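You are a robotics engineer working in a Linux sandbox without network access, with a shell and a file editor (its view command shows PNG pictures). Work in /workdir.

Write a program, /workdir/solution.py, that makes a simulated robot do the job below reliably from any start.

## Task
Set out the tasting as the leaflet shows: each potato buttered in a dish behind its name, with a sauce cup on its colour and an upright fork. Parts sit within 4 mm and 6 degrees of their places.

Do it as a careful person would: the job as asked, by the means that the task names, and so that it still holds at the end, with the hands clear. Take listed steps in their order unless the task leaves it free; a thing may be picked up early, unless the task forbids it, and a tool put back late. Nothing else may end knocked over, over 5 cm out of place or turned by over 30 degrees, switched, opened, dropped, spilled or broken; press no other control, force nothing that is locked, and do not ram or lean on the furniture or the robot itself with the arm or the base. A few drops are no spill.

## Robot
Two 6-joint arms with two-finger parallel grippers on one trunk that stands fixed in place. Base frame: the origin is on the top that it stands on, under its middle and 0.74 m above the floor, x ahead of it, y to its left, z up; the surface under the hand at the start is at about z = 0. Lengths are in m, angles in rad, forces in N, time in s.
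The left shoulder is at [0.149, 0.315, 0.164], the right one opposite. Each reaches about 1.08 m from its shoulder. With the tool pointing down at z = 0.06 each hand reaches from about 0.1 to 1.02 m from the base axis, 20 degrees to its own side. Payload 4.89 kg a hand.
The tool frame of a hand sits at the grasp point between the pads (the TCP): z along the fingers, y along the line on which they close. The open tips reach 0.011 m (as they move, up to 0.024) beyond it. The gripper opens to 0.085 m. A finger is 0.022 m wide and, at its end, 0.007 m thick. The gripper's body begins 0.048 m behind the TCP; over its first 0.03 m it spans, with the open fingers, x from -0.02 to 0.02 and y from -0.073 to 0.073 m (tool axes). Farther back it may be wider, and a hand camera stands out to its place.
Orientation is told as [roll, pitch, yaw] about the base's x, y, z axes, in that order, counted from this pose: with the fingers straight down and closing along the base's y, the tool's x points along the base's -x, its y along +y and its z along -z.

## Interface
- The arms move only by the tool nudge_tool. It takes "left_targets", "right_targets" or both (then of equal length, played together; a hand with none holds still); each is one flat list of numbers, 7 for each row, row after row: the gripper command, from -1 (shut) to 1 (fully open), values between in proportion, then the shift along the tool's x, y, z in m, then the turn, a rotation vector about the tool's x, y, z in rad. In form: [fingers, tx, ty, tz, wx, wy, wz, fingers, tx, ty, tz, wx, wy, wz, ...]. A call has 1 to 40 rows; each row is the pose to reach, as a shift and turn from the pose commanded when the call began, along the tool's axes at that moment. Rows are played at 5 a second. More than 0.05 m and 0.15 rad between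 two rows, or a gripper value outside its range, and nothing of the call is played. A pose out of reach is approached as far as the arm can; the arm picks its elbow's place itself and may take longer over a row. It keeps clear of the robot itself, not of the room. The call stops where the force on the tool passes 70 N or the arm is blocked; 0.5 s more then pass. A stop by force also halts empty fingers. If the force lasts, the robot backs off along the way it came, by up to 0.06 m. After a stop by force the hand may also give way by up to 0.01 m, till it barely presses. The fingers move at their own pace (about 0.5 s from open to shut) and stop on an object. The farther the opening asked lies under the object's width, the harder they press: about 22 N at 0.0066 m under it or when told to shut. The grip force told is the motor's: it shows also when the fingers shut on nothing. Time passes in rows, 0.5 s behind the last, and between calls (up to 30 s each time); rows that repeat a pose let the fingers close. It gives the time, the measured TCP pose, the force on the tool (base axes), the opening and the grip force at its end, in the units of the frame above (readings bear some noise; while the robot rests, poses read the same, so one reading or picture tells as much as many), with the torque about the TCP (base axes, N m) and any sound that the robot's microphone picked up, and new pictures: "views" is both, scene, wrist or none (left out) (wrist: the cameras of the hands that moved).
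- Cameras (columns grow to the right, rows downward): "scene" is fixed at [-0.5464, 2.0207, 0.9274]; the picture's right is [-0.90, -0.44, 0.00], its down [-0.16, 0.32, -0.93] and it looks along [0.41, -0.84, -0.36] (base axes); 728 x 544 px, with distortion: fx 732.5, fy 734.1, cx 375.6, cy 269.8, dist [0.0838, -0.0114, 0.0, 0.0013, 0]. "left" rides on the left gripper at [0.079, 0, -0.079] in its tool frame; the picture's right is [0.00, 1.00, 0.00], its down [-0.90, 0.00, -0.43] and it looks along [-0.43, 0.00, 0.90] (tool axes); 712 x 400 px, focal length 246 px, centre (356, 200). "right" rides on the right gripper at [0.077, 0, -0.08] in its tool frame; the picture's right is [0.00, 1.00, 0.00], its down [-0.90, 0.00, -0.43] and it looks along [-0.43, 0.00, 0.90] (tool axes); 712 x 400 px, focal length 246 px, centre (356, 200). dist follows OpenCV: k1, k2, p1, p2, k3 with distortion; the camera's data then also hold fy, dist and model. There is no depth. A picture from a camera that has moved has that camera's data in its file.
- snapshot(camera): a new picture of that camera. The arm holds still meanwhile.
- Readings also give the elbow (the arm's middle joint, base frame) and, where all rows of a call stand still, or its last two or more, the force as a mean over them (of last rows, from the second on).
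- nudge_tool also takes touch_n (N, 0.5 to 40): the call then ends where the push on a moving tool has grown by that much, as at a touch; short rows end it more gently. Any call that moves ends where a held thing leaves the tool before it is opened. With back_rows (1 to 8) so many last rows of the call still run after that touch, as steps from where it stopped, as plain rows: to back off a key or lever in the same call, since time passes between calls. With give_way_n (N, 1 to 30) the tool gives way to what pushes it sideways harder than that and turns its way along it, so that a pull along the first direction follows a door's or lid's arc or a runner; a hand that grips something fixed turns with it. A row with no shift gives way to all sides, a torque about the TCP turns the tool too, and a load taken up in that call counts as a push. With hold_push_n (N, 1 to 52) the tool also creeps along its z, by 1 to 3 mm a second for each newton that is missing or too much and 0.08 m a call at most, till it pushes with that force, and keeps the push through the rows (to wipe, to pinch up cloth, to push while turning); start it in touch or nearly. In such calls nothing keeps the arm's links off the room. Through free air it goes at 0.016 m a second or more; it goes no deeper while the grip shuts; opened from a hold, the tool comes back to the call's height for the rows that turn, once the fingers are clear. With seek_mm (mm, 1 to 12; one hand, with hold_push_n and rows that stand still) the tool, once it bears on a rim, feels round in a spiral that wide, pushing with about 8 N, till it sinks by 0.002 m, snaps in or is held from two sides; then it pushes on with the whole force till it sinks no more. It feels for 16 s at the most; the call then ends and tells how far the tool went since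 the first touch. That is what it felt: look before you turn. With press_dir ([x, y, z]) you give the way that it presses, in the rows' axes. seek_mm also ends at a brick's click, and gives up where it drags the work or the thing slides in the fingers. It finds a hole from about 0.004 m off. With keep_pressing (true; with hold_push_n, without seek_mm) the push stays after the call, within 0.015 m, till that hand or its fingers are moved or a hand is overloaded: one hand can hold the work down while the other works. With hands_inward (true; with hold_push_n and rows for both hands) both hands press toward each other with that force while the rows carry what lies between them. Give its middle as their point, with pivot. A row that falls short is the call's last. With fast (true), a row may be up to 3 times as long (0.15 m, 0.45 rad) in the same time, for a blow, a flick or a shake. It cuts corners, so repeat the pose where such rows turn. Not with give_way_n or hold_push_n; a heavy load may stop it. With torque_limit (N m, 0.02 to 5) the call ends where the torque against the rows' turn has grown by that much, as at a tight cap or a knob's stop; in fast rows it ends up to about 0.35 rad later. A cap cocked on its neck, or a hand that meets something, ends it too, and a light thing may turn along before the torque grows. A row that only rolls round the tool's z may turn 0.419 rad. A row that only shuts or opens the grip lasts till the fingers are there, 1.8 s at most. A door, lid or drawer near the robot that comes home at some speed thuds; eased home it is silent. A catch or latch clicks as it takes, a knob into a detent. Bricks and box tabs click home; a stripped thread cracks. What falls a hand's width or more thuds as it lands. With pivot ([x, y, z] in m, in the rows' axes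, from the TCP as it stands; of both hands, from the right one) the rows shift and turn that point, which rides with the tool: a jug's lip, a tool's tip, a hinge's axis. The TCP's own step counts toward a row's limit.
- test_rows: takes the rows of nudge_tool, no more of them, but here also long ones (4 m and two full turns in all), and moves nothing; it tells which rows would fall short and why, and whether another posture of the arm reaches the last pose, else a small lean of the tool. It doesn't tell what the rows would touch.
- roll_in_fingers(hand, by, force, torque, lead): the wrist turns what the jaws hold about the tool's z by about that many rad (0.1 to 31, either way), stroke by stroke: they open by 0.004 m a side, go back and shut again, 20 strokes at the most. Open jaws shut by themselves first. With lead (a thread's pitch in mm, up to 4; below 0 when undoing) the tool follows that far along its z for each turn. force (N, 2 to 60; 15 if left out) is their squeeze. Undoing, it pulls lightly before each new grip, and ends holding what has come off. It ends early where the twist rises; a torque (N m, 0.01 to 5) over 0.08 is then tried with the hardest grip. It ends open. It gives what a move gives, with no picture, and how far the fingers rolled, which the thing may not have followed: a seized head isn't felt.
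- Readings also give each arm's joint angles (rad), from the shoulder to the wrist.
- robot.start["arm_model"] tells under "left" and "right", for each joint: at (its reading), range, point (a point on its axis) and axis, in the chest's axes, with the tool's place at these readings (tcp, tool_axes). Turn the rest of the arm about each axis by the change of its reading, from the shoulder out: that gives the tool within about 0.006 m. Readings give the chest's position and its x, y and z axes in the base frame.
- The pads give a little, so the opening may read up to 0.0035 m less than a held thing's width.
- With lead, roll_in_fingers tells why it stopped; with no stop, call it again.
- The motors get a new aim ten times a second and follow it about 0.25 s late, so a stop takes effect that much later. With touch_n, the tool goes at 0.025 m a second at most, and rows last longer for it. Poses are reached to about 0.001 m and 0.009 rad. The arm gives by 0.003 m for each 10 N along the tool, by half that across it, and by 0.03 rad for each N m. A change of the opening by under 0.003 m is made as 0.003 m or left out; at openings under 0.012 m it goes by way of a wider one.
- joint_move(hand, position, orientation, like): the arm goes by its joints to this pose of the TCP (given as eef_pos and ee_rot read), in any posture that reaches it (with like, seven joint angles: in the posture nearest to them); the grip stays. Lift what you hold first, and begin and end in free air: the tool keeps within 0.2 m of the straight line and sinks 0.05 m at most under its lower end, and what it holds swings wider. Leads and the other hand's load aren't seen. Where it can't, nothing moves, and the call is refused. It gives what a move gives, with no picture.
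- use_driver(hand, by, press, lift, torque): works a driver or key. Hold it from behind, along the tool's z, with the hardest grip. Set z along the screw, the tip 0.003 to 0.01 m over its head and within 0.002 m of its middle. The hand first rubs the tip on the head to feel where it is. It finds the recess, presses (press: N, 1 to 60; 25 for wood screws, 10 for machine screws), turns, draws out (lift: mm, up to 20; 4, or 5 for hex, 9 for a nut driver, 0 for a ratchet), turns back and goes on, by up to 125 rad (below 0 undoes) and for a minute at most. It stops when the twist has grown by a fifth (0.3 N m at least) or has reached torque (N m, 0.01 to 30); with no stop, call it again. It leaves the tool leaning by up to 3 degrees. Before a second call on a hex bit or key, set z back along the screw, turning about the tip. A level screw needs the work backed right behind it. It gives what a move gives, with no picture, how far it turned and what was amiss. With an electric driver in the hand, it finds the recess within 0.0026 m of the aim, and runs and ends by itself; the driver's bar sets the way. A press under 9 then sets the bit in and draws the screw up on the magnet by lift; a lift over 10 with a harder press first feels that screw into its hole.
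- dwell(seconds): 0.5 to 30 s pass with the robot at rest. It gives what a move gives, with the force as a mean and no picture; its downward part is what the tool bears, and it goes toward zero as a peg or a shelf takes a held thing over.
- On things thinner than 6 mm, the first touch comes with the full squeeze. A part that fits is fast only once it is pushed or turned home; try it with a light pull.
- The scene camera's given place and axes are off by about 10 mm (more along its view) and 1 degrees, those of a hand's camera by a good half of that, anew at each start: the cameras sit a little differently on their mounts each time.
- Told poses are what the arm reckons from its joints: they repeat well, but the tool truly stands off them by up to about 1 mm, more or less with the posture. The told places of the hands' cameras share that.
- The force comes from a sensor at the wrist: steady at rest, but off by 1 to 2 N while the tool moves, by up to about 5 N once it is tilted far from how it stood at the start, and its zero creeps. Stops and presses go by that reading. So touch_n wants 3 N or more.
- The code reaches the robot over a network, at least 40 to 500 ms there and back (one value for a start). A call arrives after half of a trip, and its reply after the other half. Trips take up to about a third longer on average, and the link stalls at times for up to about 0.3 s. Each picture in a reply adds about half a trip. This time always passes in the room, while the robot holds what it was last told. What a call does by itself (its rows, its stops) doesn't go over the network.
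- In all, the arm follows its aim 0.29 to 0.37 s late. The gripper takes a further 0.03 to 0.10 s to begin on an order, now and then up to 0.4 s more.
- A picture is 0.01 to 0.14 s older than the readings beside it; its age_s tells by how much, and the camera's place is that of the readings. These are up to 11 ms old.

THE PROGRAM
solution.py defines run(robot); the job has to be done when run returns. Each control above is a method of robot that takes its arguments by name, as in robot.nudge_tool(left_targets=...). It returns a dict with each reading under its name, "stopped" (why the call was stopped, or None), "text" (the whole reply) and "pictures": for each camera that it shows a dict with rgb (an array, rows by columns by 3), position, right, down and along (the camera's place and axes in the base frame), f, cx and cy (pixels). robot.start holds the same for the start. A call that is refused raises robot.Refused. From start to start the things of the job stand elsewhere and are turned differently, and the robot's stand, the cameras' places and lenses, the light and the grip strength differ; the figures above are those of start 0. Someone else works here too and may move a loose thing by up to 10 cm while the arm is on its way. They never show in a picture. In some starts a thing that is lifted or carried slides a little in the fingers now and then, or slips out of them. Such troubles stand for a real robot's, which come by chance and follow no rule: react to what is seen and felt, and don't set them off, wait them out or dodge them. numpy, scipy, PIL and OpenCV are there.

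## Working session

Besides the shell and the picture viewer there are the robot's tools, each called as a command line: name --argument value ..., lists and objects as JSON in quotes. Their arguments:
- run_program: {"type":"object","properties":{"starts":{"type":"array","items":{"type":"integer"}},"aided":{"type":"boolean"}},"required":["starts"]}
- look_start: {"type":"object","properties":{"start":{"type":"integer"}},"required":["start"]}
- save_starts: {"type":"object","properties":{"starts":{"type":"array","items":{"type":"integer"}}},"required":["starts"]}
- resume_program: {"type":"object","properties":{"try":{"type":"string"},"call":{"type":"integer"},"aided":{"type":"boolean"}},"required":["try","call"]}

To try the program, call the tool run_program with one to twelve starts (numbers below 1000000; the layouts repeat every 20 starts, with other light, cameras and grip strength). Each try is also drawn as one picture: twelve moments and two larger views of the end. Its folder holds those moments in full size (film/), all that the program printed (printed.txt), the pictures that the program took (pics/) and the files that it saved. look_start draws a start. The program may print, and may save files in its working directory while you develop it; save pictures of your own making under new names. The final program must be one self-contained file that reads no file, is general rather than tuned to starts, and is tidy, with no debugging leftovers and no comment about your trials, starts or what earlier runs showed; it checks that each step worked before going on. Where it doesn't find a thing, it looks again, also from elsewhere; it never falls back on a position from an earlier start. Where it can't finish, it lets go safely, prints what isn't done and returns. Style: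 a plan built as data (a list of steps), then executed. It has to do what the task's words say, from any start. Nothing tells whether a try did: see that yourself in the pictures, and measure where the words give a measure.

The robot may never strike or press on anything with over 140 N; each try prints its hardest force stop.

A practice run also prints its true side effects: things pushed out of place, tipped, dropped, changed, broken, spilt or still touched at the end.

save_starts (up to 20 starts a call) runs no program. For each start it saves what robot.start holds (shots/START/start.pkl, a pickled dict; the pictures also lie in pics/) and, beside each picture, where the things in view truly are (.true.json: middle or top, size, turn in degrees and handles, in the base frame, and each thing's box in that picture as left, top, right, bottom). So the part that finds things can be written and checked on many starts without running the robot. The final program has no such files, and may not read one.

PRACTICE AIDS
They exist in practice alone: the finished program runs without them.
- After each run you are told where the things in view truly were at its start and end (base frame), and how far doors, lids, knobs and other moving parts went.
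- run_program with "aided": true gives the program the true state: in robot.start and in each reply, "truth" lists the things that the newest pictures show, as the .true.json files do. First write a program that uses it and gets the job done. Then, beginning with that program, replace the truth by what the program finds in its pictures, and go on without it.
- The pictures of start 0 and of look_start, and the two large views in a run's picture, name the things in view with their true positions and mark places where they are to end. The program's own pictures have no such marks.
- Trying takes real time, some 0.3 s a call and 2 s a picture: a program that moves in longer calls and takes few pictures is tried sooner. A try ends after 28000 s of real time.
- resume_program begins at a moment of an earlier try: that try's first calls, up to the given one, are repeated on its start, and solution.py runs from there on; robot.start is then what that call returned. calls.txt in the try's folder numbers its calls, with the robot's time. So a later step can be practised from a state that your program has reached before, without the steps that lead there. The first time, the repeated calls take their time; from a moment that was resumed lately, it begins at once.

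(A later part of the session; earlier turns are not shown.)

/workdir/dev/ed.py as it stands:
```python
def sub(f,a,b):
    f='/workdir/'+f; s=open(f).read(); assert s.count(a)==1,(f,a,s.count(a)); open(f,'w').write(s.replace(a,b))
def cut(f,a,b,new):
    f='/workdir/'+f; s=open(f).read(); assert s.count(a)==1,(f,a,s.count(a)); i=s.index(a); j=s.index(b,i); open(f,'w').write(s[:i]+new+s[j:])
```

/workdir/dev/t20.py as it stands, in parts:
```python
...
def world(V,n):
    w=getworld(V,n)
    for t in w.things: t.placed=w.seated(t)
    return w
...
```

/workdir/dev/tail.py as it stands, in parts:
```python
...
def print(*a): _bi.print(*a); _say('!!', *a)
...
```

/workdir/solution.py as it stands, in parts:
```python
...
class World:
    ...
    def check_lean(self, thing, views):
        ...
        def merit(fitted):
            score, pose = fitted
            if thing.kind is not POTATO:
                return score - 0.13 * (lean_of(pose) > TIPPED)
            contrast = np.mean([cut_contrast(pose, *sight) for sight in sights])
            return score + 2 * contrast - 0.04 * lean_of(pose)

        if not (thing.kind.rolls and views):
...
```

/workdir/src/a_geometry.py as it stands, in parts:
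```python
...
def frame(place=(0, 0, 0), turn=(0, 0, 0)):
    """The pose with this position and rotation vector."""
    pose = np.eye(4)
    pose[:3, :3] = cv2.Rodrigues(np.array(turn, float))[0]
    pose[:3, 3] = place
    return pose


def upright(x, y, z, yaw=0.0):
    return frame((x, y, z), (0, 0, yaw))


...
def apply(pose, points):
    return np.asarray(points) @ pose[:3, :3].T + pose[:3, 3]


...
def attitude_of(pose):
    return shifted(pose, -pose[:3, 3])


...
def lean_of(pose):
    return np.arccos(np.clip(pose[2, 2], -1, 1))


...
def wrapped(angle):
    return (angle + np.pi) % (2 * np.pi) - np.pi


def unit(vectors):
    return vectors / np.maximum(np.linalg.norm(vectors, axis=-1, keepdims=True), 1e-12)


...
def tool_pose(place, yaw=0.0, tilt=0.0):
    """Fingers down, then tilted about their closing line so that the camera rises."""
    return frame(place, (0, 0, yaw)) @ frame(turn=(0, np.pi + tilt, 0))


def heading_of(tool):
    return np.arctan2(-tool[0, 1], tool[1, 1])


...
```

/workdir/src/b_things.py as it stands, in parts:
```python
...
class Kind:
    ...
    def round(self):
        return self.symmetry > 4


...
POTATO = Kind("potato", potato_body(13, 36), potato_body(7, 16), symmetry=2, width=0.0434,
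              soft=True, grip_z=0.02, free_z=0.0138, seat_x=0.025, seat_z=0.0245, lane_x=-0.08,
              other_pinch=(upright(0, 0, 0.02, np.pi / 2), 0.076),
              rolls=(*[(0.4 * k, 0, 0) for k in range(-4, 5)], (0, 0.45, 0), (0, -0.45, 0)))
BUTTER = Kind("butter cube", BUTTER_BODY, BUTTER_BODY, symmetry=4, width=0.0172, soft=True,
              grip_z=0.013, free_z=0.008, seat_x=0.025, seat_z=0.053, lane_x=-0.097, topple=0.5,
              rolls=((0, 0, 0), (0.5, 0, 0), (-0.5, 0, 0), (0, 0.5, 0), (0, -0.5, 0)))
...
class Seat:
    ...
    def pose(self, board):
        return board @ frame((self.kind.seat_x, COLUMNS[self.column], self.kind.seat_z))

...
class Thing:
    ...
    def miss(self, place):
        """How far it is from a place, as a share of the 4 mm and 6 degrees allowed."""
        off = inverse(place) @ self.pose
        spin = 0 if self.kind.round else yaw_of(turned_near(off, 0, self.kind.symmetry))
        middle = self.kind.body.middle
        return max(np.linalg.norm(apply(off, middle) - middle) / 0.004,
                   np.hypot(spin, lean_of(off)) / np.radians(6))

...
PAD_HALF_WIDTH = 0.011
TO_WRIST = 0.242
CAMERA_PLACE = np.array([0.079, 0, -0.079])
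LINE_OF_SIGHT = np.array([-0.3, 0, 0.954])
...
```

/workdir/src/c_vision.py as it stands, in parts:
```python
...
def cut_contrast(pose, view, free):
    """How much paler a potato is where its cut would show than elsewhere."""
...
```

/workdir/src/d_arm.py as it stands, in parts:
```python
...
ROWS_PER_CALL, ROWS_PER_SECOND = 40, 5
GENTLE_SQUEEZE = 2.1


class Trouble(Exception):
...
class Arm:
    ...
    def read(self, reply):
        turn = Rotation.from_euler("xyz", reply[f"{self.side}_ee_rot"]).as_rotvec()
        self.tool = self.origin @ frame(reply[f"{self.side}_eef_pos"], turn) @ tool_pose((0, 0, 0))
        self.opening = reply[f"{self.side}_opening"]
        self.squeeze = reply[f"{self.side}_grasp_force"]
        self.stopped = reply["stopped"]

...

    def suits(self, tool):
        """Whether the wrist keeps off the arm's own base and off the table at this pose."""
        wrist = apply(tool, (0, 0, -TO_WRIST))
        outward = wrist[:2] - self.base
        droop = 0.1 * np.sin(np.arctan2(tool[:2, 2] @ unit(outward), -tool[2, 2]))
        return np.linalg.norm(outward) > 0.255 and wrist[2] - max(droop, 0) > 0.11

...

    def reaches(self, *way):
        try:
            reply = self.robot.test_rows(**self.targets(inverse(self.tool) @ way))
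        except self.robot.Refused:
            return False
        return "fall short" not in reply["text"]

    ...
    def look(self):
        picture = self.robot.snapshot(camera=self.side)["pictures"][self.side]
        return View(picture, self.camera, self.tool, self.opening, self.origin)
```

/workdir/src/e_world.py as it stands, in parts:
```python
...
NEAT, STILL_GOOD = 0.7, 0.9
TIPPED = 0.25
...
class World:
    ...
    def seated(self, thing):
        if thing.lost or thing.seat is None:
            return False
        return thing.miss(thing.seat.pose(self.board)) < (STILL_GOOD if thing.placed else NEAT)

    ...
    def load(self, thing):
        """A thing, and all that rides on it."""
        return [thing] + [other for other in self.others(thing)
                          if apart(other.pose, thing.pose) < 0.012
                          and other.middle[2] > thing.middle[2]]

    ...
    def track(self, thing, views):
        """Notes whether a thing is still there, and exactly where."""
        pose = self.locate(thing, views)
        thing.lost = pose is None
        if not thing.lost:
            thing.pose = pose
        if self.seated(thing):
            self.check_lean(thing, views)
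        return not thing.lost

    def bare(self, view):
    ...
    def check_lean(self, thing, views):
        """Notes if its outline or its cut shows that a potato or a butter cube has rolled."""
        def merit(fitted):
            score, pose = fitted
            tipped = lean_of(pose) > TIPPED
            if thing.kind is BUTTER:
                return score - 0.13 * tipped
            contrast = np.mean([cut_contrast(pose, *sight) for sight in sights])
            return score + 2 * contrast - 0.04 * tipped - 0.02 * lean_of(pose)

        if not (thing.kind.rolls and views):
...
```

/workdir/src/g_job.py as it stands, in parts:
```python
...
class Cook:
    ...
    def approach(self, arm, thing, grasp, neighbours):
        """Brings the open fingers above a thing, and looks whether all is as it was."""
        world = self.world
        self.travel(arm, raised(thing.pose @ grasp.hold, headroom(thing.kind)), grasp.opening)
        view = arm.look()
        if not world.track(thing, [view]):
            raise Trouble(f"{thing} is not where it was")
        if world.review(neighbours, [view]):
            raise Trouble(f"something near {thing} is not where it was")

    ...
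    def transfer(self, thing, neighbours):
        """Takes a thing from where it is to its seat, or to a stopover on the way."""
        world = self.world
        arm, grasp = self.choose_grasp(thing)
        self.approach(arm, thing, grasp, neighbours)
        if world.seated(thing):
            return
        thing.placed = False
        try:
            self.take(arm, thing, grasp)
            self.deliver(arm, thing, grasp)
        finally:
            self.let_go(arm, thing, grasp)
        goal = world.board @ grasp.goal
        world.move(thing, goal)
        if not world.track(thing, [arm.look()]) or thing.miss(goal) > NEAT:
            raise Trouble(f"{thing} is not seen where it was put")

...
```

```bash
cd /workdir && python - <<'E'
exec(open('dev/ed.py').read())
sub('src/e_world.py','''            if thing.kind is not POTATO:
                return score - 0.13 * (lean_of(pose) > TIPPED)
            contrast = np.mean([cut_contrast(pose, *sight) for sight in sights])
            return score + 2 * contrast - 0.04 * lean_of(pose)
''','''            tipped = lean_of(pose) > TIPPED
            if thing.kind is BUTTER:
                return score - 0.13 * tipped
            contrast = np.mean([cut_contrast(pose, *sight) for sight in sights])
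            return score + 2 * contrast - 0.04 * tipped - 0.02 * lean_of(pose)
''')
sub('src/e_world.py','''            thing.pose = pose
        return not thing.lost
''','''            thing.pose = pose
        if self.seated(thing):
            self.check_lean(thing, views)
        return not thing.lost
''')
sub('src/g_job.py','''        view = arm.look()
        if world.track(thing, [view]):
            world.check_lean(thing, [view])
        if thing.lost or thing.miss(goal) > NEAT:
''','''        if not world.track(thing, [arm.look()]) or thing.miss(goal) > NEAT:
''')
E
awk '/== setting out the fork at PURPLE/,/== setting out the fork at GOLD/' runs/024_start5/out.txt | grep -E "fork|grasp|spin|#|view|test" | cut -c1-215 | sed -n '14,70p' | grep -v "track the brown fork ok.*SEAT"
```

```text
   #477 t747.5 r n1 [ 226.4 -267.7   56.1] [-0.005, 0.747, 1.508] ask 6.0 op 12.0/20.4 F[0.5, 0.7, -1.6] 
   #478 t749.9 r n8 [ 225.  -267.5   96.2] [0.002, 0.758, 1.522] ask 6.0 op 12.0/21.3 F[0.9, 1.2, -2.0] 
!! DROP the brown fork at row 2/21 [ 265. -246.   96.]
   #479 t751.5 r n5 [ 303.5 -223.    96.9] [0.005, 0.749, 1.56] ask 6.0 op 15.6/0.1 F[0.7, 0.5, -1.7] 
   #480 t752.6 r n1 [ 303.6 -223.1   97.1] [-0.006, 0.747, 1.552] ask 6.0 op 5.6/0.0 F[0.7, 0.8, -1.8] 
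   #481 t753.6 r n1 [ 303.6 -223.    97. ] [-0.006, 0.747, 1.552] ask 18.0 op 18.5/0.0 F[0.6, 0.8, -1.9] 
   #482 t755.7 r n7 [ 303.6 -222.9  187.6] [0.002, 0.745, 1.558] ask 18.0 op 18.5/0.1 F[0.3, 0.9, -2.2] 
!! setting out the fork at PURPLE: the brown fork slipped out of the fingers
   #484 t760.0 r n16 [ 369.3 -301.2  175.9] [0.003, 0.389, 0.002] ask 85.0 op 85.2/0.0 F[0.7, 0.0, 0.3] 
  view 107
   #487 t762.1 r n6 [ 412.1 -230.7  148.8] [-0.007, 0.693, 0.002] ask 85.0 op 85.2/0.0 F[1.4, 0.0, 0.7] 
  view 108
   #490 t764.1 r n6 [ 370.1 -160.9  175.8] [0.0, 0.398, -0.003] ask 85.0 op 85.2/0.1 F[0.8, -0.4, -0.4] 
  view 109
  track the brown fork ok [0.71, 0.71, 0.71, 0.71] moved [ 0.3 -1.4  0. ]  | err [ 0.3 -0.3  0.5] 0.1 tilt 0
  cand the brown fork 1.3s
  cand the brown fork 33.4s 0.53@37,-16 0.51@23,-37 0.50@23,-31 0.49@23,-41 0.49@23,-37 0.48@23,-41 0.47@23,-31 0.47@25,-17 0.47@23,-38 0.46@23,-36 0.46@39,-16 0.45@42,-16 0.44@44,-16 0.44@23,-42 0.43@23,-36 0.43@47
   #493 t796.0 r n6 [ 346.4 -259.7  162.7] [0.003, 0.551, 0.001] ask 85.0 op 85.2/0.0 F[1.4, 0.2, 0.3] 
  view 110
   #496 t798.1 r n6 [ 385.4 -190.1  130.9] [-0.002, 0.853, -0.002] ask 85.0 op 85.2/0.1 F[1.8, 0.0, 0.5] 
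  view 111
   #499 t800.1 r n6 [ 347.5 -120.1  163. ] [0.005, 0.555, 0.005] ask 85.0 op 85.2/0.1 F[1.2, -0.4, 0.1] 
  view 112
  cand the brown fork 1.2s
  cand the brown fork 31.0s 0.75@26,-27 0.54@45,-16 0.54@26,-17 0.53@36,-17 0.53@43,-16 0.51@23,-31 0.50@23,-37 0.49@23,-42 0.49@25,-17 0.46@35,-17 0.46@23,-40 0.43@23,-40 0.43@23,-42 0.43@38,-16 0.42@24,-25 0.42@24
  found the brown fork [ 261.8 -267.2   10.1] yaw 12.2 lean 90.0 | err [ 0.3 -0.1  0.1] 0.2 tilt 90
  grasp right cost 2.57 tilt 1.27 side 180 goal [  77.1 -307.6    3.9] yaw 118.5 lean 0.0 w 0.0120 open 0.0280 0.6s
   #504 t837.9 r n32 [ 308.4 -250.4  143.9] [0.054, -0.257, -3.053] ask 28.0 op 27.6/0.0 F[0.6, 0.1, -0.6] 
!! setting out the fork at PURPLE: the right arm did not get there: fell short
   test right hand would fall short: row 4 (row 4: joint 6 at its end (1 is at the shoulder); short by 0.038 m and 3.438 rad; another posture of the
   test right hand would fall short: row 6 (row 6: joint 6 at its end (1 is at the shoulder); short by 0.08 m and 3.299 rad; another posture of the 
   test right hand would fall short: row 6, 7, 8, 9 (row 6: joint 6 at its end (1 is at the shoulder); short by 0.002 m and 2.95 rad; another postur
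   test right hand would fall short: row 4 (row 4: joint 6 at its end (1 is at the shoulder); short by 0.039 m and 3.334 rad; another posture of the
   test right hand would fall short: row 6, 7 (row 6: joint 6 at its end (1 is at the shoulder); short by 0.055 m and 3.211 rad; another posture of 
   test right hand would fall short: row 6, 7, 8, 9 (row 6: joint 6 at its end (1 is at the shoulder); short by 0.002 m and 2.967 rad; another postu
   test right hand would fall short: row 4, 5 (row 4: joint 6 at its end (1 is at the shoulder); short by 0.029 m and 3.176 rad; another posture of 
   test right hand would fall short: row 6, 7 (row 6: joint 6 at its end (1 is at the shoulder); short by 0.03 m and 3.054 rad; another posture of t
   test right hand would fall short: row 6, 7, 8, 9 (row 6: joint 6 at its end (1 is at the shoulder); short by 0.002 m and 2.95 rad; another postur
   test right hand would fall short: row 4 (row 4: joint 6 at its end (1 is at the shoulder); short by 0.015 m and 3.351 rad; another posture of the
   test right hand would fall short: row 6, 7 (row 6: joint 6 at its end (1 is at the shoulder); short by 0.058 m and 3.211 rad; another posture of 
   test right hand would fall short: row 6, 7, 8, 9 (row 6: joint 6 at its end (1 is at the shoulder); short by 0.001 m and 2.967 rad; another postu
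   test right hand would fall short: row 4, 5 (row 4: joint 6 at its end (1 is at the shoulder); short by 0.034 m and 3.229 rad; another posture of 
   test right hand would fall short: row 6, 7 (row 6: joint 6 at its end (1 is at the shoulder); short by 0.031 m and 3.089 rad; another posture of 
   test right hand would fall short: row 6, 7, 8, 9 (row 6: joint 6 at its end (1 is at the shoulder); short by 0.002 m and 2.95 rad; another postur
   test right hand would fall short: row 4, 5 (row 4: joint 6 at its end (1 is at the shoulder); short by 0.044 m and 3.072 rad; another posture of 
   test right hand would fall short: row 6, 7 (row 6: joint 6 at its end (1 is at the shoulder); short by 0.018 m and 2.967 rad; another posture of 
   test right hand would fall short: row 6, 7, 8, 9 (row 6: joint 6 at its end (1 is at the shoulder); short by 0.001 m and 2.967 rad; another postu
   test right hand would fall short: row 4, 5 (row 4: joint 6 at its end (1 is at the shoulder); short by 0.039 m and 3.176 rad; another posture of 
   test right hand would fall short: row 6, 7 (row 6: joint 6 at its end (1 is at the shoulder); short by 0.051 m and 3.072 rad; another posture of 
   test right hand would fall short: row 6, 7, 8, 9 (row 6: joint 6 at its end (1 is at the shoulder); short by 0.002 m and 2.845 rad; another postu
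   test right hand would fall short: row 4, 5 (row 4: joint 6 at its end (1 is at the shoulder); short by 0.059 m and 3.159 rad; another posture of 
   test right hand would fall short: row 6, 7 (row 6: joint 6 at its end (1 is at the shoulder); short by 0.037 m and 3.072 rad; another posture of 
   test right hand would fall short: row 6, 7, 8, 9 (row 6: joint 6 at its end (1 is at the shoulder); short by 0.001 m and 2.932 rad; another postu
   test right hand would fall short: row 4, 5 (row 4: joint 6 at its end (1 is at the shoulder); short by 0.054 m and 2.932 rad; another posture of 
   test right hand would fall short: row 6, 7 (row 6: joint 6 at its end (1 is at the shoulder); short by 0.008 m and 2.862 rad; another posture of 
   test right hand would fall short: row 6, 7, 8, 9 (row 6: joint 6 at its end (1 is at the shoulder); short by 0.002 m and 2.845 rad; another postu
   test right hand would fall short: row 4 (row 4: joint 6 at its end (1 is at the shoulder); short by 0.087 m and 3.718 rad; another posture of the
```

```bash
cd /workdir && awk '/== setting out the fork at RUSSET/,/== checking/' runs/024_start5/out.txt | grep -E "found|grasp|spin|stopped|!!" | cut -c1-200; awk '/== putting right the fork at PURPLE/,0' runs/024_start5/out.txt | grep -E "found|grasp|spin|stopped|!!|LOST|==" | cut -c1-200;  awk '/== setting out the fork at RED/,/== setting out the fork at RUSSET/' runs/024_start6/out.txt | grep -E "found|grasp|spin|stopped|!!|LOST|==" | cut -c1-200; awk '/== setting out the fork at RED/,/== setting out the fork at RUSSET/' runs/024_start7/out.txt | grep -E "found|grasp|spin|stopped|!!|LOST|==" | cut -c1-200
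```

```text
  grasp right cost 0.62 tilt 1.20 side 105 goal 0 w 0.0120 open 0.0280 0.4s
!! DROP the brown fork at row 6/36 [ 302. -296.   90.]
!! setting out the fork at RUSSET: the brown fork slipped out of the fingers
  found the brown fork [ 295.1 -310.    10.3] yaw 57.0 lean 90.0 | err [ 14.9 -20.1   0.3] -33.0 tilt 90
  found the brown fork [ 310.5 -249.8   10.2] yaw -179.3 lean 90.0 | err [-43.   -0.4   0.2] 0.7 tilt 90
  grasp right cost 2.36 tilt 1.27 side -165 goal [  70.8 -389.3    3.9] yaw 118.5 lean 0.0 w 0.0120 open 0.0280 0.2s
   #843 t1065.7 r n30 [ 262.9 -244.8   43.5] [-0.272, -0.288, 0.087] ask 28.0 op 27.9/0.1 F[-0.1, -2.1, -0.5] stopped in row 27 (right hand): the force on the tool changed by as much as was asked; the
!! setting out the fork at RUSSET: the hand met something on its way down to the brown fork
  found the brown fork [ 310.7 -250.    10.2] yaw -179.9 lean 90.0 | err [-42.8  -0.1   0.2] 0.1 tilt 90
  grasp right cost 2.56 tilt 1.27 side -165 goal [  70.8 -389.3    3.9] yaw 118.5 lean 0.0 w 0.0120 open 0.0210 0.2s
   #868 t1150.7 r n30 [ 262.6 -244.3   38.4] [-0.278, -0.288, 0.087] ask 21.0 op 21.2/0.1 F[0.5, 0.1, 0.2] stopped in row 29 (right hand): the force on the tool changed by as much as was asked; the co
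!! setting out the fork at RUSSET: the hand met something on its way down to the brown fork
  found the brown fork [ 310.2 -249.9    9.9] yaw -179.4 lean 90.0 | err [-43.3  -0.4  -0.1] 0.6 tilt 90
  grasp right cost 2.96 tilt 1.27 side -165 goal [  70.8 -389.3    3.9] yaw 118.5 lean 0.0 w 0.0120 open 0.0170 0.2s
   #893 t1235.8 r n29 [ 264.  -243.7   37.9] [-0.272, -0.295, 0.086] ask 17.0 op 16.8/0.1 F[-0.2, -0.1, 1.0] stopped in row 28 (right hand): the force on the tool changed by as much as was asked; the 
!! setting out the fork at RUSSET: the hand met something on its way down to the brown fork
  found the yellow butter cube [ 380.9 -113.4   54.1] yaw 1.0 lean 0.0 | err [  1.9 -84.4   0.3] -1.0 tilt 0
  found the brown fork [ 310.5 -250.    10.3] yaw -179.7 lean 90.0 | err [-43.   -0.2   0.3] 0.3 tilt 90
  grasp right cost 2.36 tilt 1.27 side -165 goal [  70.8 -389.3    3.9] yaw 118.5 lean 0.0 w 0.0120 open 0.0280 0.2s
   #918 t1320.2 r n29 [ 262.9 -244.7   43.5] [-0.276, -0.293, 0.087] ask 28.0 op 27.9/0.0 F[0.8, -0.8, 0.1] stopped in row 27 (right hand): the force on the tool changed by as much as was asked; the c
!! setting out the fork at RUSSET: the hand met something on its way down to the brown fork
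  found the brown fork [ 310.2 -249.8    9.9] yaw -179.7 lean 90.0 | err [-43.3   0.   -0.1] 0.3 tilt 90
  grasp right cost 2.56 tilt 1.27 side -165 goal [  70.8 -389.3    3.9] yaw 118.5 lean 0.0 w 0.0120 open 0.0210 0.2s
   #943 t1405.1 r n29 [ 263.  -243.6   38.3] [-0.272, -0.286, 0.087] ask 21.0 op 20.8/0.1 F[0.7, 0.1, 1.1] stopped in row 28 (right hand): the force on the tool changed by as much as was asked; the co
!! setting out the fork at RUSSET: the hand met something on its way down to the brown fork
== putting right the fork at PURPLE
  grasp right cost 2.34 tilt 1.27 side 180 goal [ -34.8 -299.1    4.1] yaw 118.5 lean 0.0 w 0.0120 open 0.0280 0.3s
  spin 0.0 | err [ 19.1 -39.1  67.5] 29.9 tilt 90
  track the brown fork LOST [0.01, 0.04] moved [0. 0. 0.]  | err [ 19.  -39.3  41.6] 30.0 tilt 90
!! putting right the fork at PURPLE: the brown fork is not seen where it was put
  found the brown fork [ 325.4 -287.2    8. ] yaw -2.9 lean 0.0 | err [ 19.4 -39.2  45.5] -2.9 tilt 90
  found the brown fork [ 259.5 -248.2   10.2] yaw -0.2 lean 90.0 | err [ 1.  -0.3  0.2] -0.2 tilt 90
  grasp right cost 0.02 tilt 0.75 side 90 goal 0 w 0.0120 open 0.0280 0.2s
  spin -0.0 | err [  2.6 -84.3  27.4] 0.4 tilt 0
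   #1013 t1558.6 r n27 [ 452.2 -103.6   74.5] [0.0, 0.756, 1.595] ask 6.0 op 11.6/18.7 F[1.8, -1.7, 0.6] stopped in row 12 (right hand): the force on the tool changed by as much as was asked; the comm
   #1015 t1562.7 r n28 [452.1 -99.8  76.5] [0.005, 0.742, 1.598] ask 6.0 op 11.6/19.2 F[1.5, 1.0, -0.2] stopped in row 11 (right hand): the force on the tool changed by as much as was asked; the comma
   #1017 t1566.7 r n27 [ 450.6 -102.    76.3] [0.002, 0.752, 1.604] ask 6.0 op 11.6/19.5 F[1.1, 1.1, 0.1] stopped in row 11 (right hand): the force on the tool changed by as much as was asked; the com
   #1019 t1571.0 r n27 [ 450.8 -104.2   74.4] [-0.025, 0.752, 1.578] ask 6.0 op 12.0/19.3 F[3.6, 1.0, -0.3] stopped in row 13 (right hand): the force on the tool changed by as much as was asked; the c
   #1021 t1578.3 r n27 [ 452.6 -104.9   60.4] [0.002, 0.752, 1.595] ask 6.0 op 11.6/19.5 F[1.4, 1.2, -0.1] stopped in row 27 (right hand): the force on the tool changed by as much as was asked; the co
== putting right the fork at GOLD
== putting right the fork at RED
== putting right the fork at RUSSET
  grasp right cost 3.23 tilt 1.27 side 180 goal [ -34.8 -299.1    4.1] yaw 118.5 lean 0.0 w 0.0120 open 0.0170 0.4s
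   #1030 t1593.2 r n30 [ 307.4 -248.4   34.3] [0.002, -0.3, 3.14] ask 17.0 op 17.5/0.1 F[0.8, -1.9, 1.6] stopped in row 30 (right hand): the force on the tool changed by as much as was asked; the comm
  spin -0.0 | err [ 1.3 -1.3  2.2] 9.0 tilt 1
   #1039 t1614.1 r n16 [ 335.7 -306.4   52.4] [0.017, 1.274, -1.032] ask 6.0 op 12.0/21.7 F[1.5, -1.0, 5.2] stopped in row 16 (right hand): the force on the tool changed by as much as was asked; the c
  track the brown fork LOST [0.0, 0.01] moved [0. 0. 0.]  | err [ 1.  -1.3  0.6] 9.0 tilt 0
!! putting right the fork at RUSSET: the brown fork is not seen where it was put
  found the brown fork [ 323.9 -285.2    8. ] yaw -2.9 lean 0.0 | err [-0.1  0.8  4.5] -23.9 tilt 0
  grasp right cost 0.02 tilt 0.75 side 90 goal 0 w 0.0120 open 0.0280 0.3s
  spin -66.0 | err [ 0.3 -1.8  5. ] 0.3 tilt 0
   #1075 t1695.4 r n28 [445.1 148.5  60.4] [-0.005, 0.753, 1.744] ask 6.0 op 12.0/20.5 F[0.9, 1.2, 0.3] stopped in row 28 (right hand): the force on the tool changed by as much as was asked; the comma
  grasp right cost 0.64 tilt 0.75 side 150 goal 0 w 0.0120 open 0.0210 0.2s
  spin 0.0 | err [ 0.2 -0.1  0.1] 0.4 tilt 1
== clearing the hands
!! The tasting is set out.
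== setting out the fork at RED
  grasp right cost 0.01 tilt 0.75 side 90 goal 0 w 0.0120 open 0.0280 0.3s
!! DROP the brown fork at row 7/30 [ 326. -227.   96.]
!! setting out the fork at RED: the brown fork slipped out of the fingers
  found the brown fork [ 319.2 -263.3    9.8] yaw -17.6 lean 85.5 | err [1.2 0.5 0.5] 30.4 tilt 86
  grasp right cost 2.29 tilt 1.04 side -165 goal [  79.4 -353.     3.5] yaw 122.5 lean 0.0 w 0.0120 open 0.0280 0.4s
   #450 t871.5 r n30 [ 358.8 -231.7   32.8] [-0.145, -0.447, -2.339] ask 28.0 op 28.1/0.0 F[0.0, 0.2, 1.4] stopped in row 30 (right hand): the force on the tool changed by as much as was asked; the co
  spin -0.0 | err [0.  0.5 3.1] -11.2 tilt 1
   #459 t889.5 r n16 [ 433.9 -355.3   57.7] [0.002, 1.04, -0.778] ask 6.0 op 12.0/15.6 F[1.5, -1.2, 1.6] stopped in row 15 (right hand): the force on the tool changed by as much as was asked; the comm
  track the brown fork LOST [0.0, 0.12] moved [0. 0. 0.]  | err [-0.4  0.9 -0. ] -11.0 tilt 0
!! setting out the fork at RED: the brown fork is not seen where it was put
  found the brown fork [ 419.4 -335.9    8. ] yaw -1.9 lean 0.0 | err [-1.6  7.1  4.5] -42.9 tilt 0
  grasp right cost 0.01 tilt 0.75 side 90 goal 0 w 0.0120 open 0.0280 0.2s
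  spin -46.0 | err [-0.3  0.6  4.5] 0.4 tilt 1
   #504 t1018.4 r n28 [454.6  60.2  61. ] [0.002, 0.75, 1.679] ask 6.0 op 12.0/16.5 F[0.0, 1.6, 2.0] stopped in row 28 (right hand): the force on the tool changed by as much as was asked; the commande
  grasp right cost 0.49 tilt 0.60 side 135 goal 0 w 0.0120 open 0.0280 0.2s
  spin -0.5 | err [ 0.2 -0.3 -0.4] 0.1 tilt 1
== setting out the fork at RUSSET
== setting out the fork at RED
  grasp right cost 0.02 tilt 0.75 side 90 goal 0 w 0.0120 open 0.0280 0.3s
!! DROP the brown fork at row 11/28 [ 369. -160.  136.]
!! setting out the fork at RED: the brown fork slipped out of the fingers
  found the brown fork [ 370.  -165.8    8. ] yaw 4.0 lean 0.0 | err [-0.  -0.8  8.5] 2.0 tilt 0
  grasp right cost 0.20 tilt 0.75 side 105 goal 0 w 0.0120 open 0.0280 0.2s
  spin 0.0 | err [1.1 0.  8. ] 2.6 tilt 0
   #555 t857.6 r n27 [420.8  71.9  64.3] [-0.009, 0.752, 1.82] ask 6.0 op 12.1/17.6 F[-1.3, -2.0, 0.0] stopped in row 23 (right hand): the force on the tool changed by as much as was asked; the comman
== setting out the fork at RUSSET
```

```bash
cd /workdir && python - <<'E'
import pickle
s=pickle.load(open('shots/0/start.pkl','rb')); print(s['arm_model']['right']['range'], s['arm_model']['right']['at']); print([k for k in s])
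E
sed -n '501,506p' runs/024_start5/calls.txt | cut -c1-400; grep -n -A8 "== setting out the fork at GOLD" runs/024_start5/out.txt | cut -c1-200; awk '/== setting out the fork at PURPLE/,/== setting out the fork at RED/' runs/024_start5/out.txt | grep -E "#|!!|grasp" | sed -n '18,34p' | cut -c1-150;  awk '/== putting right the fork at PURPLE/,0' runs/024_start5/out.txt | grep -E "#|!!|grasp" | head -12 | cut -c1-150
```

```text
[[-2.96706, 2.96706], [-1.65806, 1.95477], [0.0, 0.0], [0.03491, 2.86234], [-1.15192, 4.76475], [-2.96706, 2.96706], [-3.05433, 3.05433]] [0.12584, -0.02234, 0.0, 1.81165, 1.78966, 1.57062, 0.12549]
['stopped', 'text', 'clock', 'left_eef_pos', 'left_ee_rot', 'left_ft_force', 'left_ft_torque', 'left_opening', 'left_grasp_force', 'left_joint angles', 'left_elbow', 'right_eef_pos', 'right_ee_rot', 'right_ft_force', 'right_ft_torque', 'right_opening', 'right_grasp_force', 'right_joint angles', 'right_elbow', 'chest position', 'chest axes', 'pictures', 'arm_model']
501 830.2 s test_rows
502 830.6 s test_rows
503 830.8 s test_rows
504 837.9 s nudge_tool
505 838.0 s test_rows
506 838.2 s test_rows
912:== setting out the fork at GOLD
913-  grasp right cost 0.02 tilt 0.75 side 90 goal 0 w 0.0120 open 0.0280 0.2s
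914-   #772 t891.6 r n18 [ 223.5 -311.9  145.8] [-0.005, 0.749, 1.517] ask 28.0 op 27.6/0.1 F[1.0, 1.2, -1.6] 
915-  view 113
916-  track the brown fork ok [0.56, 0.56] moved [-0.2 -0.   0. ]  | err [ 0.1 -0.3  0.5] 0.1 tilt 0
917-  track the brown fork ok [0.7, 0.7] moved [-0.1  0.3  0. ]  | err [ -2.2 -43.9   0.5] 0.1 tilt 0
918-  track the brown fork ok [0.51, 0.51] moved [0.2 1.6 0. ]  | err [0.1 1.2 0.5] 0.1 tilt 0
919-   #774 t898.3 r n29 [ 223.7 -312.5   56.8] [0.005, 0.752, 1.524] ask 28.0 op 27.6/0.0 F[0.4, 0.9, -1.3] 
920-  view 114
   #493 t796.0 r n6 [ 346.4 -259.7  162.7] [0.003, 0.551, 0.001] ask 85.0 op 85.2/0.0 F[1.4, 0.2, 0.3] 
   #496 t798.1 r n6 [ 385.4 -190.1  130.9] [-0.002, 0.853, -0.002] ask 85.0 op 85.2/0.1 F[1.8, 0.0, 0.5] 
   #499 t800.1 r n6 [ 347.5 -120.1  163. ] [0.005, 0.555, 0.005] ask 85.0 op 85.2/0.1 F[1.2, -0.4, 0.1] 
  grasp right cost 2.57 tilt 1.27 side 180 goal [  77.1 -307.6    3.9] yaw 118.5 lean 0.0 w 0.0120 open 0.0280 0.6s
   #504 t837.9 r n32 [ 308.4 -250.4  143.9] [0.054, -0.257, -3.053] ask 28.0 op 27.6/0.0 F[0.6, 0.1, -0.6] 
!! setting out the fork at PURPLE: the right arm did not get there: fell short
!! setting out the fork at PURPLE: the right arm finds no way
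!! setting out the fork at PURPLE: the right arm finds no way
!! setting out the fork at PURPLE: the right arm finds no way
!! setting out the fork at PURPLE: the right arm finds no way
  grasp right cost 0.02 tilt 0.75 side 90 goal 0 w 0.0120 open 0.0280 0.2s
   #772 t891.6 r n18 [ 223.5 -311.9  145.8] [-0.005, 0.749, 1.517] ask 28.0 op 27.6/0.1 F[1.0, 1.2, -1.6] 
   #774 t898.3 r n29 [ 223.7 -312.5   56.8] [0.005, 0.752, 1.524] ask 28.0 op 27.6/0.0 F[0.4, 0.9, -1.3] 
   #776 t899.6 r n2 [ 222.8 -312.8   56.5] [-0.005, 0.749, 1.517] ask 28.0 op 27.6/0.0 F[0.5, 1.1, -1.2] 
   #777 t900.7 r n1 [ 222.8 -312.8   56.5] [-0.005, 0.749, 1.517] ask 15.0 op 14.4/0.1 F[0.5, 0.9, -1.3] 
   #778 t902.3 r n1 [ 222.9 -312.8   56.5] [-0.007, 0.75, 1.517] ask 6.0 op 12.0/18.6 F[0.7, 1.1, -0.8] 
   #779 t904.7 r n8 [ 224.1 -311.8   96.7] [0.002, 0.75, 1.515] ask 6.0 op 12.0/18.5 F[0.5, 0.7, -1.8] 
  grasp right cost 2.34 tilt 1.27 side 180 goal [ -34.8 -299.1    4.1] yaw 118.5 lean 0.0 w 0.0120 open 0.0280 0.3s
   #966 t1433.2 r n21 [ 322.  -270.4  121.6] [0.002, -0.298, -2.159] ask 28.0 op 28.3/0.0 F[1.3, -0.2, 0.0] 
   #968 t1439.9 r n29 [ 319.8 -269.8   32.3] [0.0, -0.3, -2.133] ask 28.0 op 28.3/0.0 F[1.1, 0.5, 0.3] 
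   #970 t1441.2 r n2 [ 320.6 -271.7   32.4] [0.0, -0.3, -2.133] ask 28.0 op 28.3/0.1 F[1.1, 0.6, 0.3] 
   #971 t1442.3 r n1 [ 319.7 -272.2   32.2] [0.0, -0.3, -2.133] ask 15.0 op 15.2/0.0 F[1.5, 0.3, 0.3] 
   #972 t1443.9 r n1 [ 319.7 -272.2   32.2] [0.0, -0.3, -2.133] ask 6.0 op 12.0/21.1 F[1.2, 0.4, 0.5] 
   #973 t1446.4 r n9 [ 320.4 -271.9   77.3] [-0.003, -0.306, -2.14] ask 6.0 op 12.0/19.9 F[1.1, 0.1, -0.6] 
   #974 t1450.7 r n18 [ 336.2 -306.4   76.8] [0.011, 1.276, -1.039] ask 6.0 op 12.0/20.9 F[1.4, -0.9, 3.6] 
   #976 t1452.2 r n3 [ 336.3 -306.5   65.1] [0.004, 1.265, -1.037] ask 6.0 op 12.0/20.9 F[1.7, -1.2, 4.2] 
   #977 t1455.8 r n15 [ 336.5 -306.8   51.5] [0.011, 1.274, -1.038] ask 6.0 op 12.0/21.3 F[1.6, -0.9, 3.9] 
   #978 t1456.8 r n1 [ 336.5 -306.8   51.5] [0.011, 1.274, -1.038] ask 18.0 op 17.5/0.1 F[1.9, -0.9, 3.9] 
   #979 t1458.9 r n7 [ 336.  -306.3  141.6] [0.011, 1.274, -1.038] ask 18.0 op 17.5/0.1 F[1.5, -1.3, 3.7] 
```

```bash
cd /workdir && python - <<'E'
exec(open('dev/ed.py').read())
cut('src/d_arm.py','    def suits','    def reaches','''    def outward(self, tool):
        """The level way from the arm's base to its wrist at this pose."""
        return apply(tool, WRIST)[:2] - self.base

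    def swing(self, tool):
        """Which way the arm's links run at this pose; the wrist sits beside them."""
        x, y = self.outward(tool)
        beside = np.arcsin(min(WRIST_OFFSET / np.hypot(x, y), 1))
        return np.arctan2(y, x) + beside * np.sign(self.base[1])

    def twist(self, tool):
        """How far the last joint is turned at this pose."""
        across = upright(0, 0, 0, self.swing(tool))[:3, 1]
        return np.arctan2(across @ tool[:3, 0], across @ tool[:3, 1])

    def suits(self, tool):
        """Whether the wrist keeps off the arm's base, the table and its stops at this pose."""
        outward = self.outward(tool)
        droop = 0.1 * np.sin(np.arctan2(tool[:2, 2] @ unit(outward), -tool[2, 2]))
        return (np.linalg.norm(outward) > 0.255 and apply(tool, WRIST)[2] - max(droop, 0) > 0.11
                and abs(self.twist(tool)) < 2.85)

    def unwound(self, stations):
        """These poses, with one more in each wide turn to lead the wrist the right way round."""
        def winding(tool):
            return self.swing(tool) + wrapped(heading_of(tool) - self.swing(tool))

        poses = stations[:1]
        for a, b in zip(stations, stations[1:]):
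            turn = winding(b) - winding(a)
            if abs(turn) > 2.5:
                poses.append(upright(*(a + b)[:3, 3] / 2, turn / 2) @ attitude_of(a))
            poses.append(b)
        return poses

''')
sub('src/b_things.py','TO_WRIST = 0.242\n','')
sub('src/d_arm.py','GENTLE_SQUEEZE = 2.1\n','GENTLE_SQUEEZE = 2.1\nWRIST, WRIST_OFFSET = (0, 0, -0.242), 0.133\n')
E
cd dev; cat > t31.py <<'E'
from common import *
import re
class R:
    start=pickle.load(open('/workdir/shots/0/start.pkl','rb'))
A={s[0]:Arm(R,s) for s in ('left','right')}
for a in A.values(): print(a.twist(a.tool),a.swing(a.tool))
for d in sorted(glob.glob('/workdir/runs/02[0134]_*')+glob.glob('/workdir/runs/018_*')):
    T=[]
    for l in open(d+'/out.txt'):
        m=re.match(r'   #(\d+) \S+ (.) n\d+ \[(.*?)\] \[(.*?)\]',l)
        if m:
            tool=frame(np.array(m.group(3).split(),float)/1000,Rotation.from_euler('xyz',eval(m.group(4))).as_rotvec())@tool_pose((0,0,0))
            T.append((abs(A[m.group(2)].twist(tool)),m.group(1)))
    print(d[-11:].split('/')[-1],'%.2f #%s'%max(T),end='; ')
E
python t31.py; cd ..; ./build.sh dev
```

```text
0.700183975584222 0.7001839755842221
0.12805435436596863 0.12805435436596863
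018_start10 2.14 #10; 018_start31 2.13 #10; 018_start6 2.09 #10; 018_start7 2.17 #10; 020_start11 2.14 #10; 020_start12 2.16 #10; 020_start13 2.11 #10; 020_start14 2.12 #10; 020_start15 2.37 #429; 020_start16 2.24 #10; 020_start17 2.12 #10; 020_start8 2.12 #10; 021_start18 2.32 #16; 021_start19 2.14 #16; 021_start34 2.11 #16; 021_start35 2.37 #415; 021_start37 2.11 #16; 021_start52 2.16 #16; 23_start100 2.12 #16; 23_start101 2.12 #16; 23_start102 2.09 #16; 23_start103 2.16 #16; 23_start104 2.30 #16; 23_start105 2.09 #16; 024_start4 2.32 #16; 024_start5 3.06 #504; 024_start6 2.65 #454; 024_start7 2.17 #16; 1747 solution.py
```

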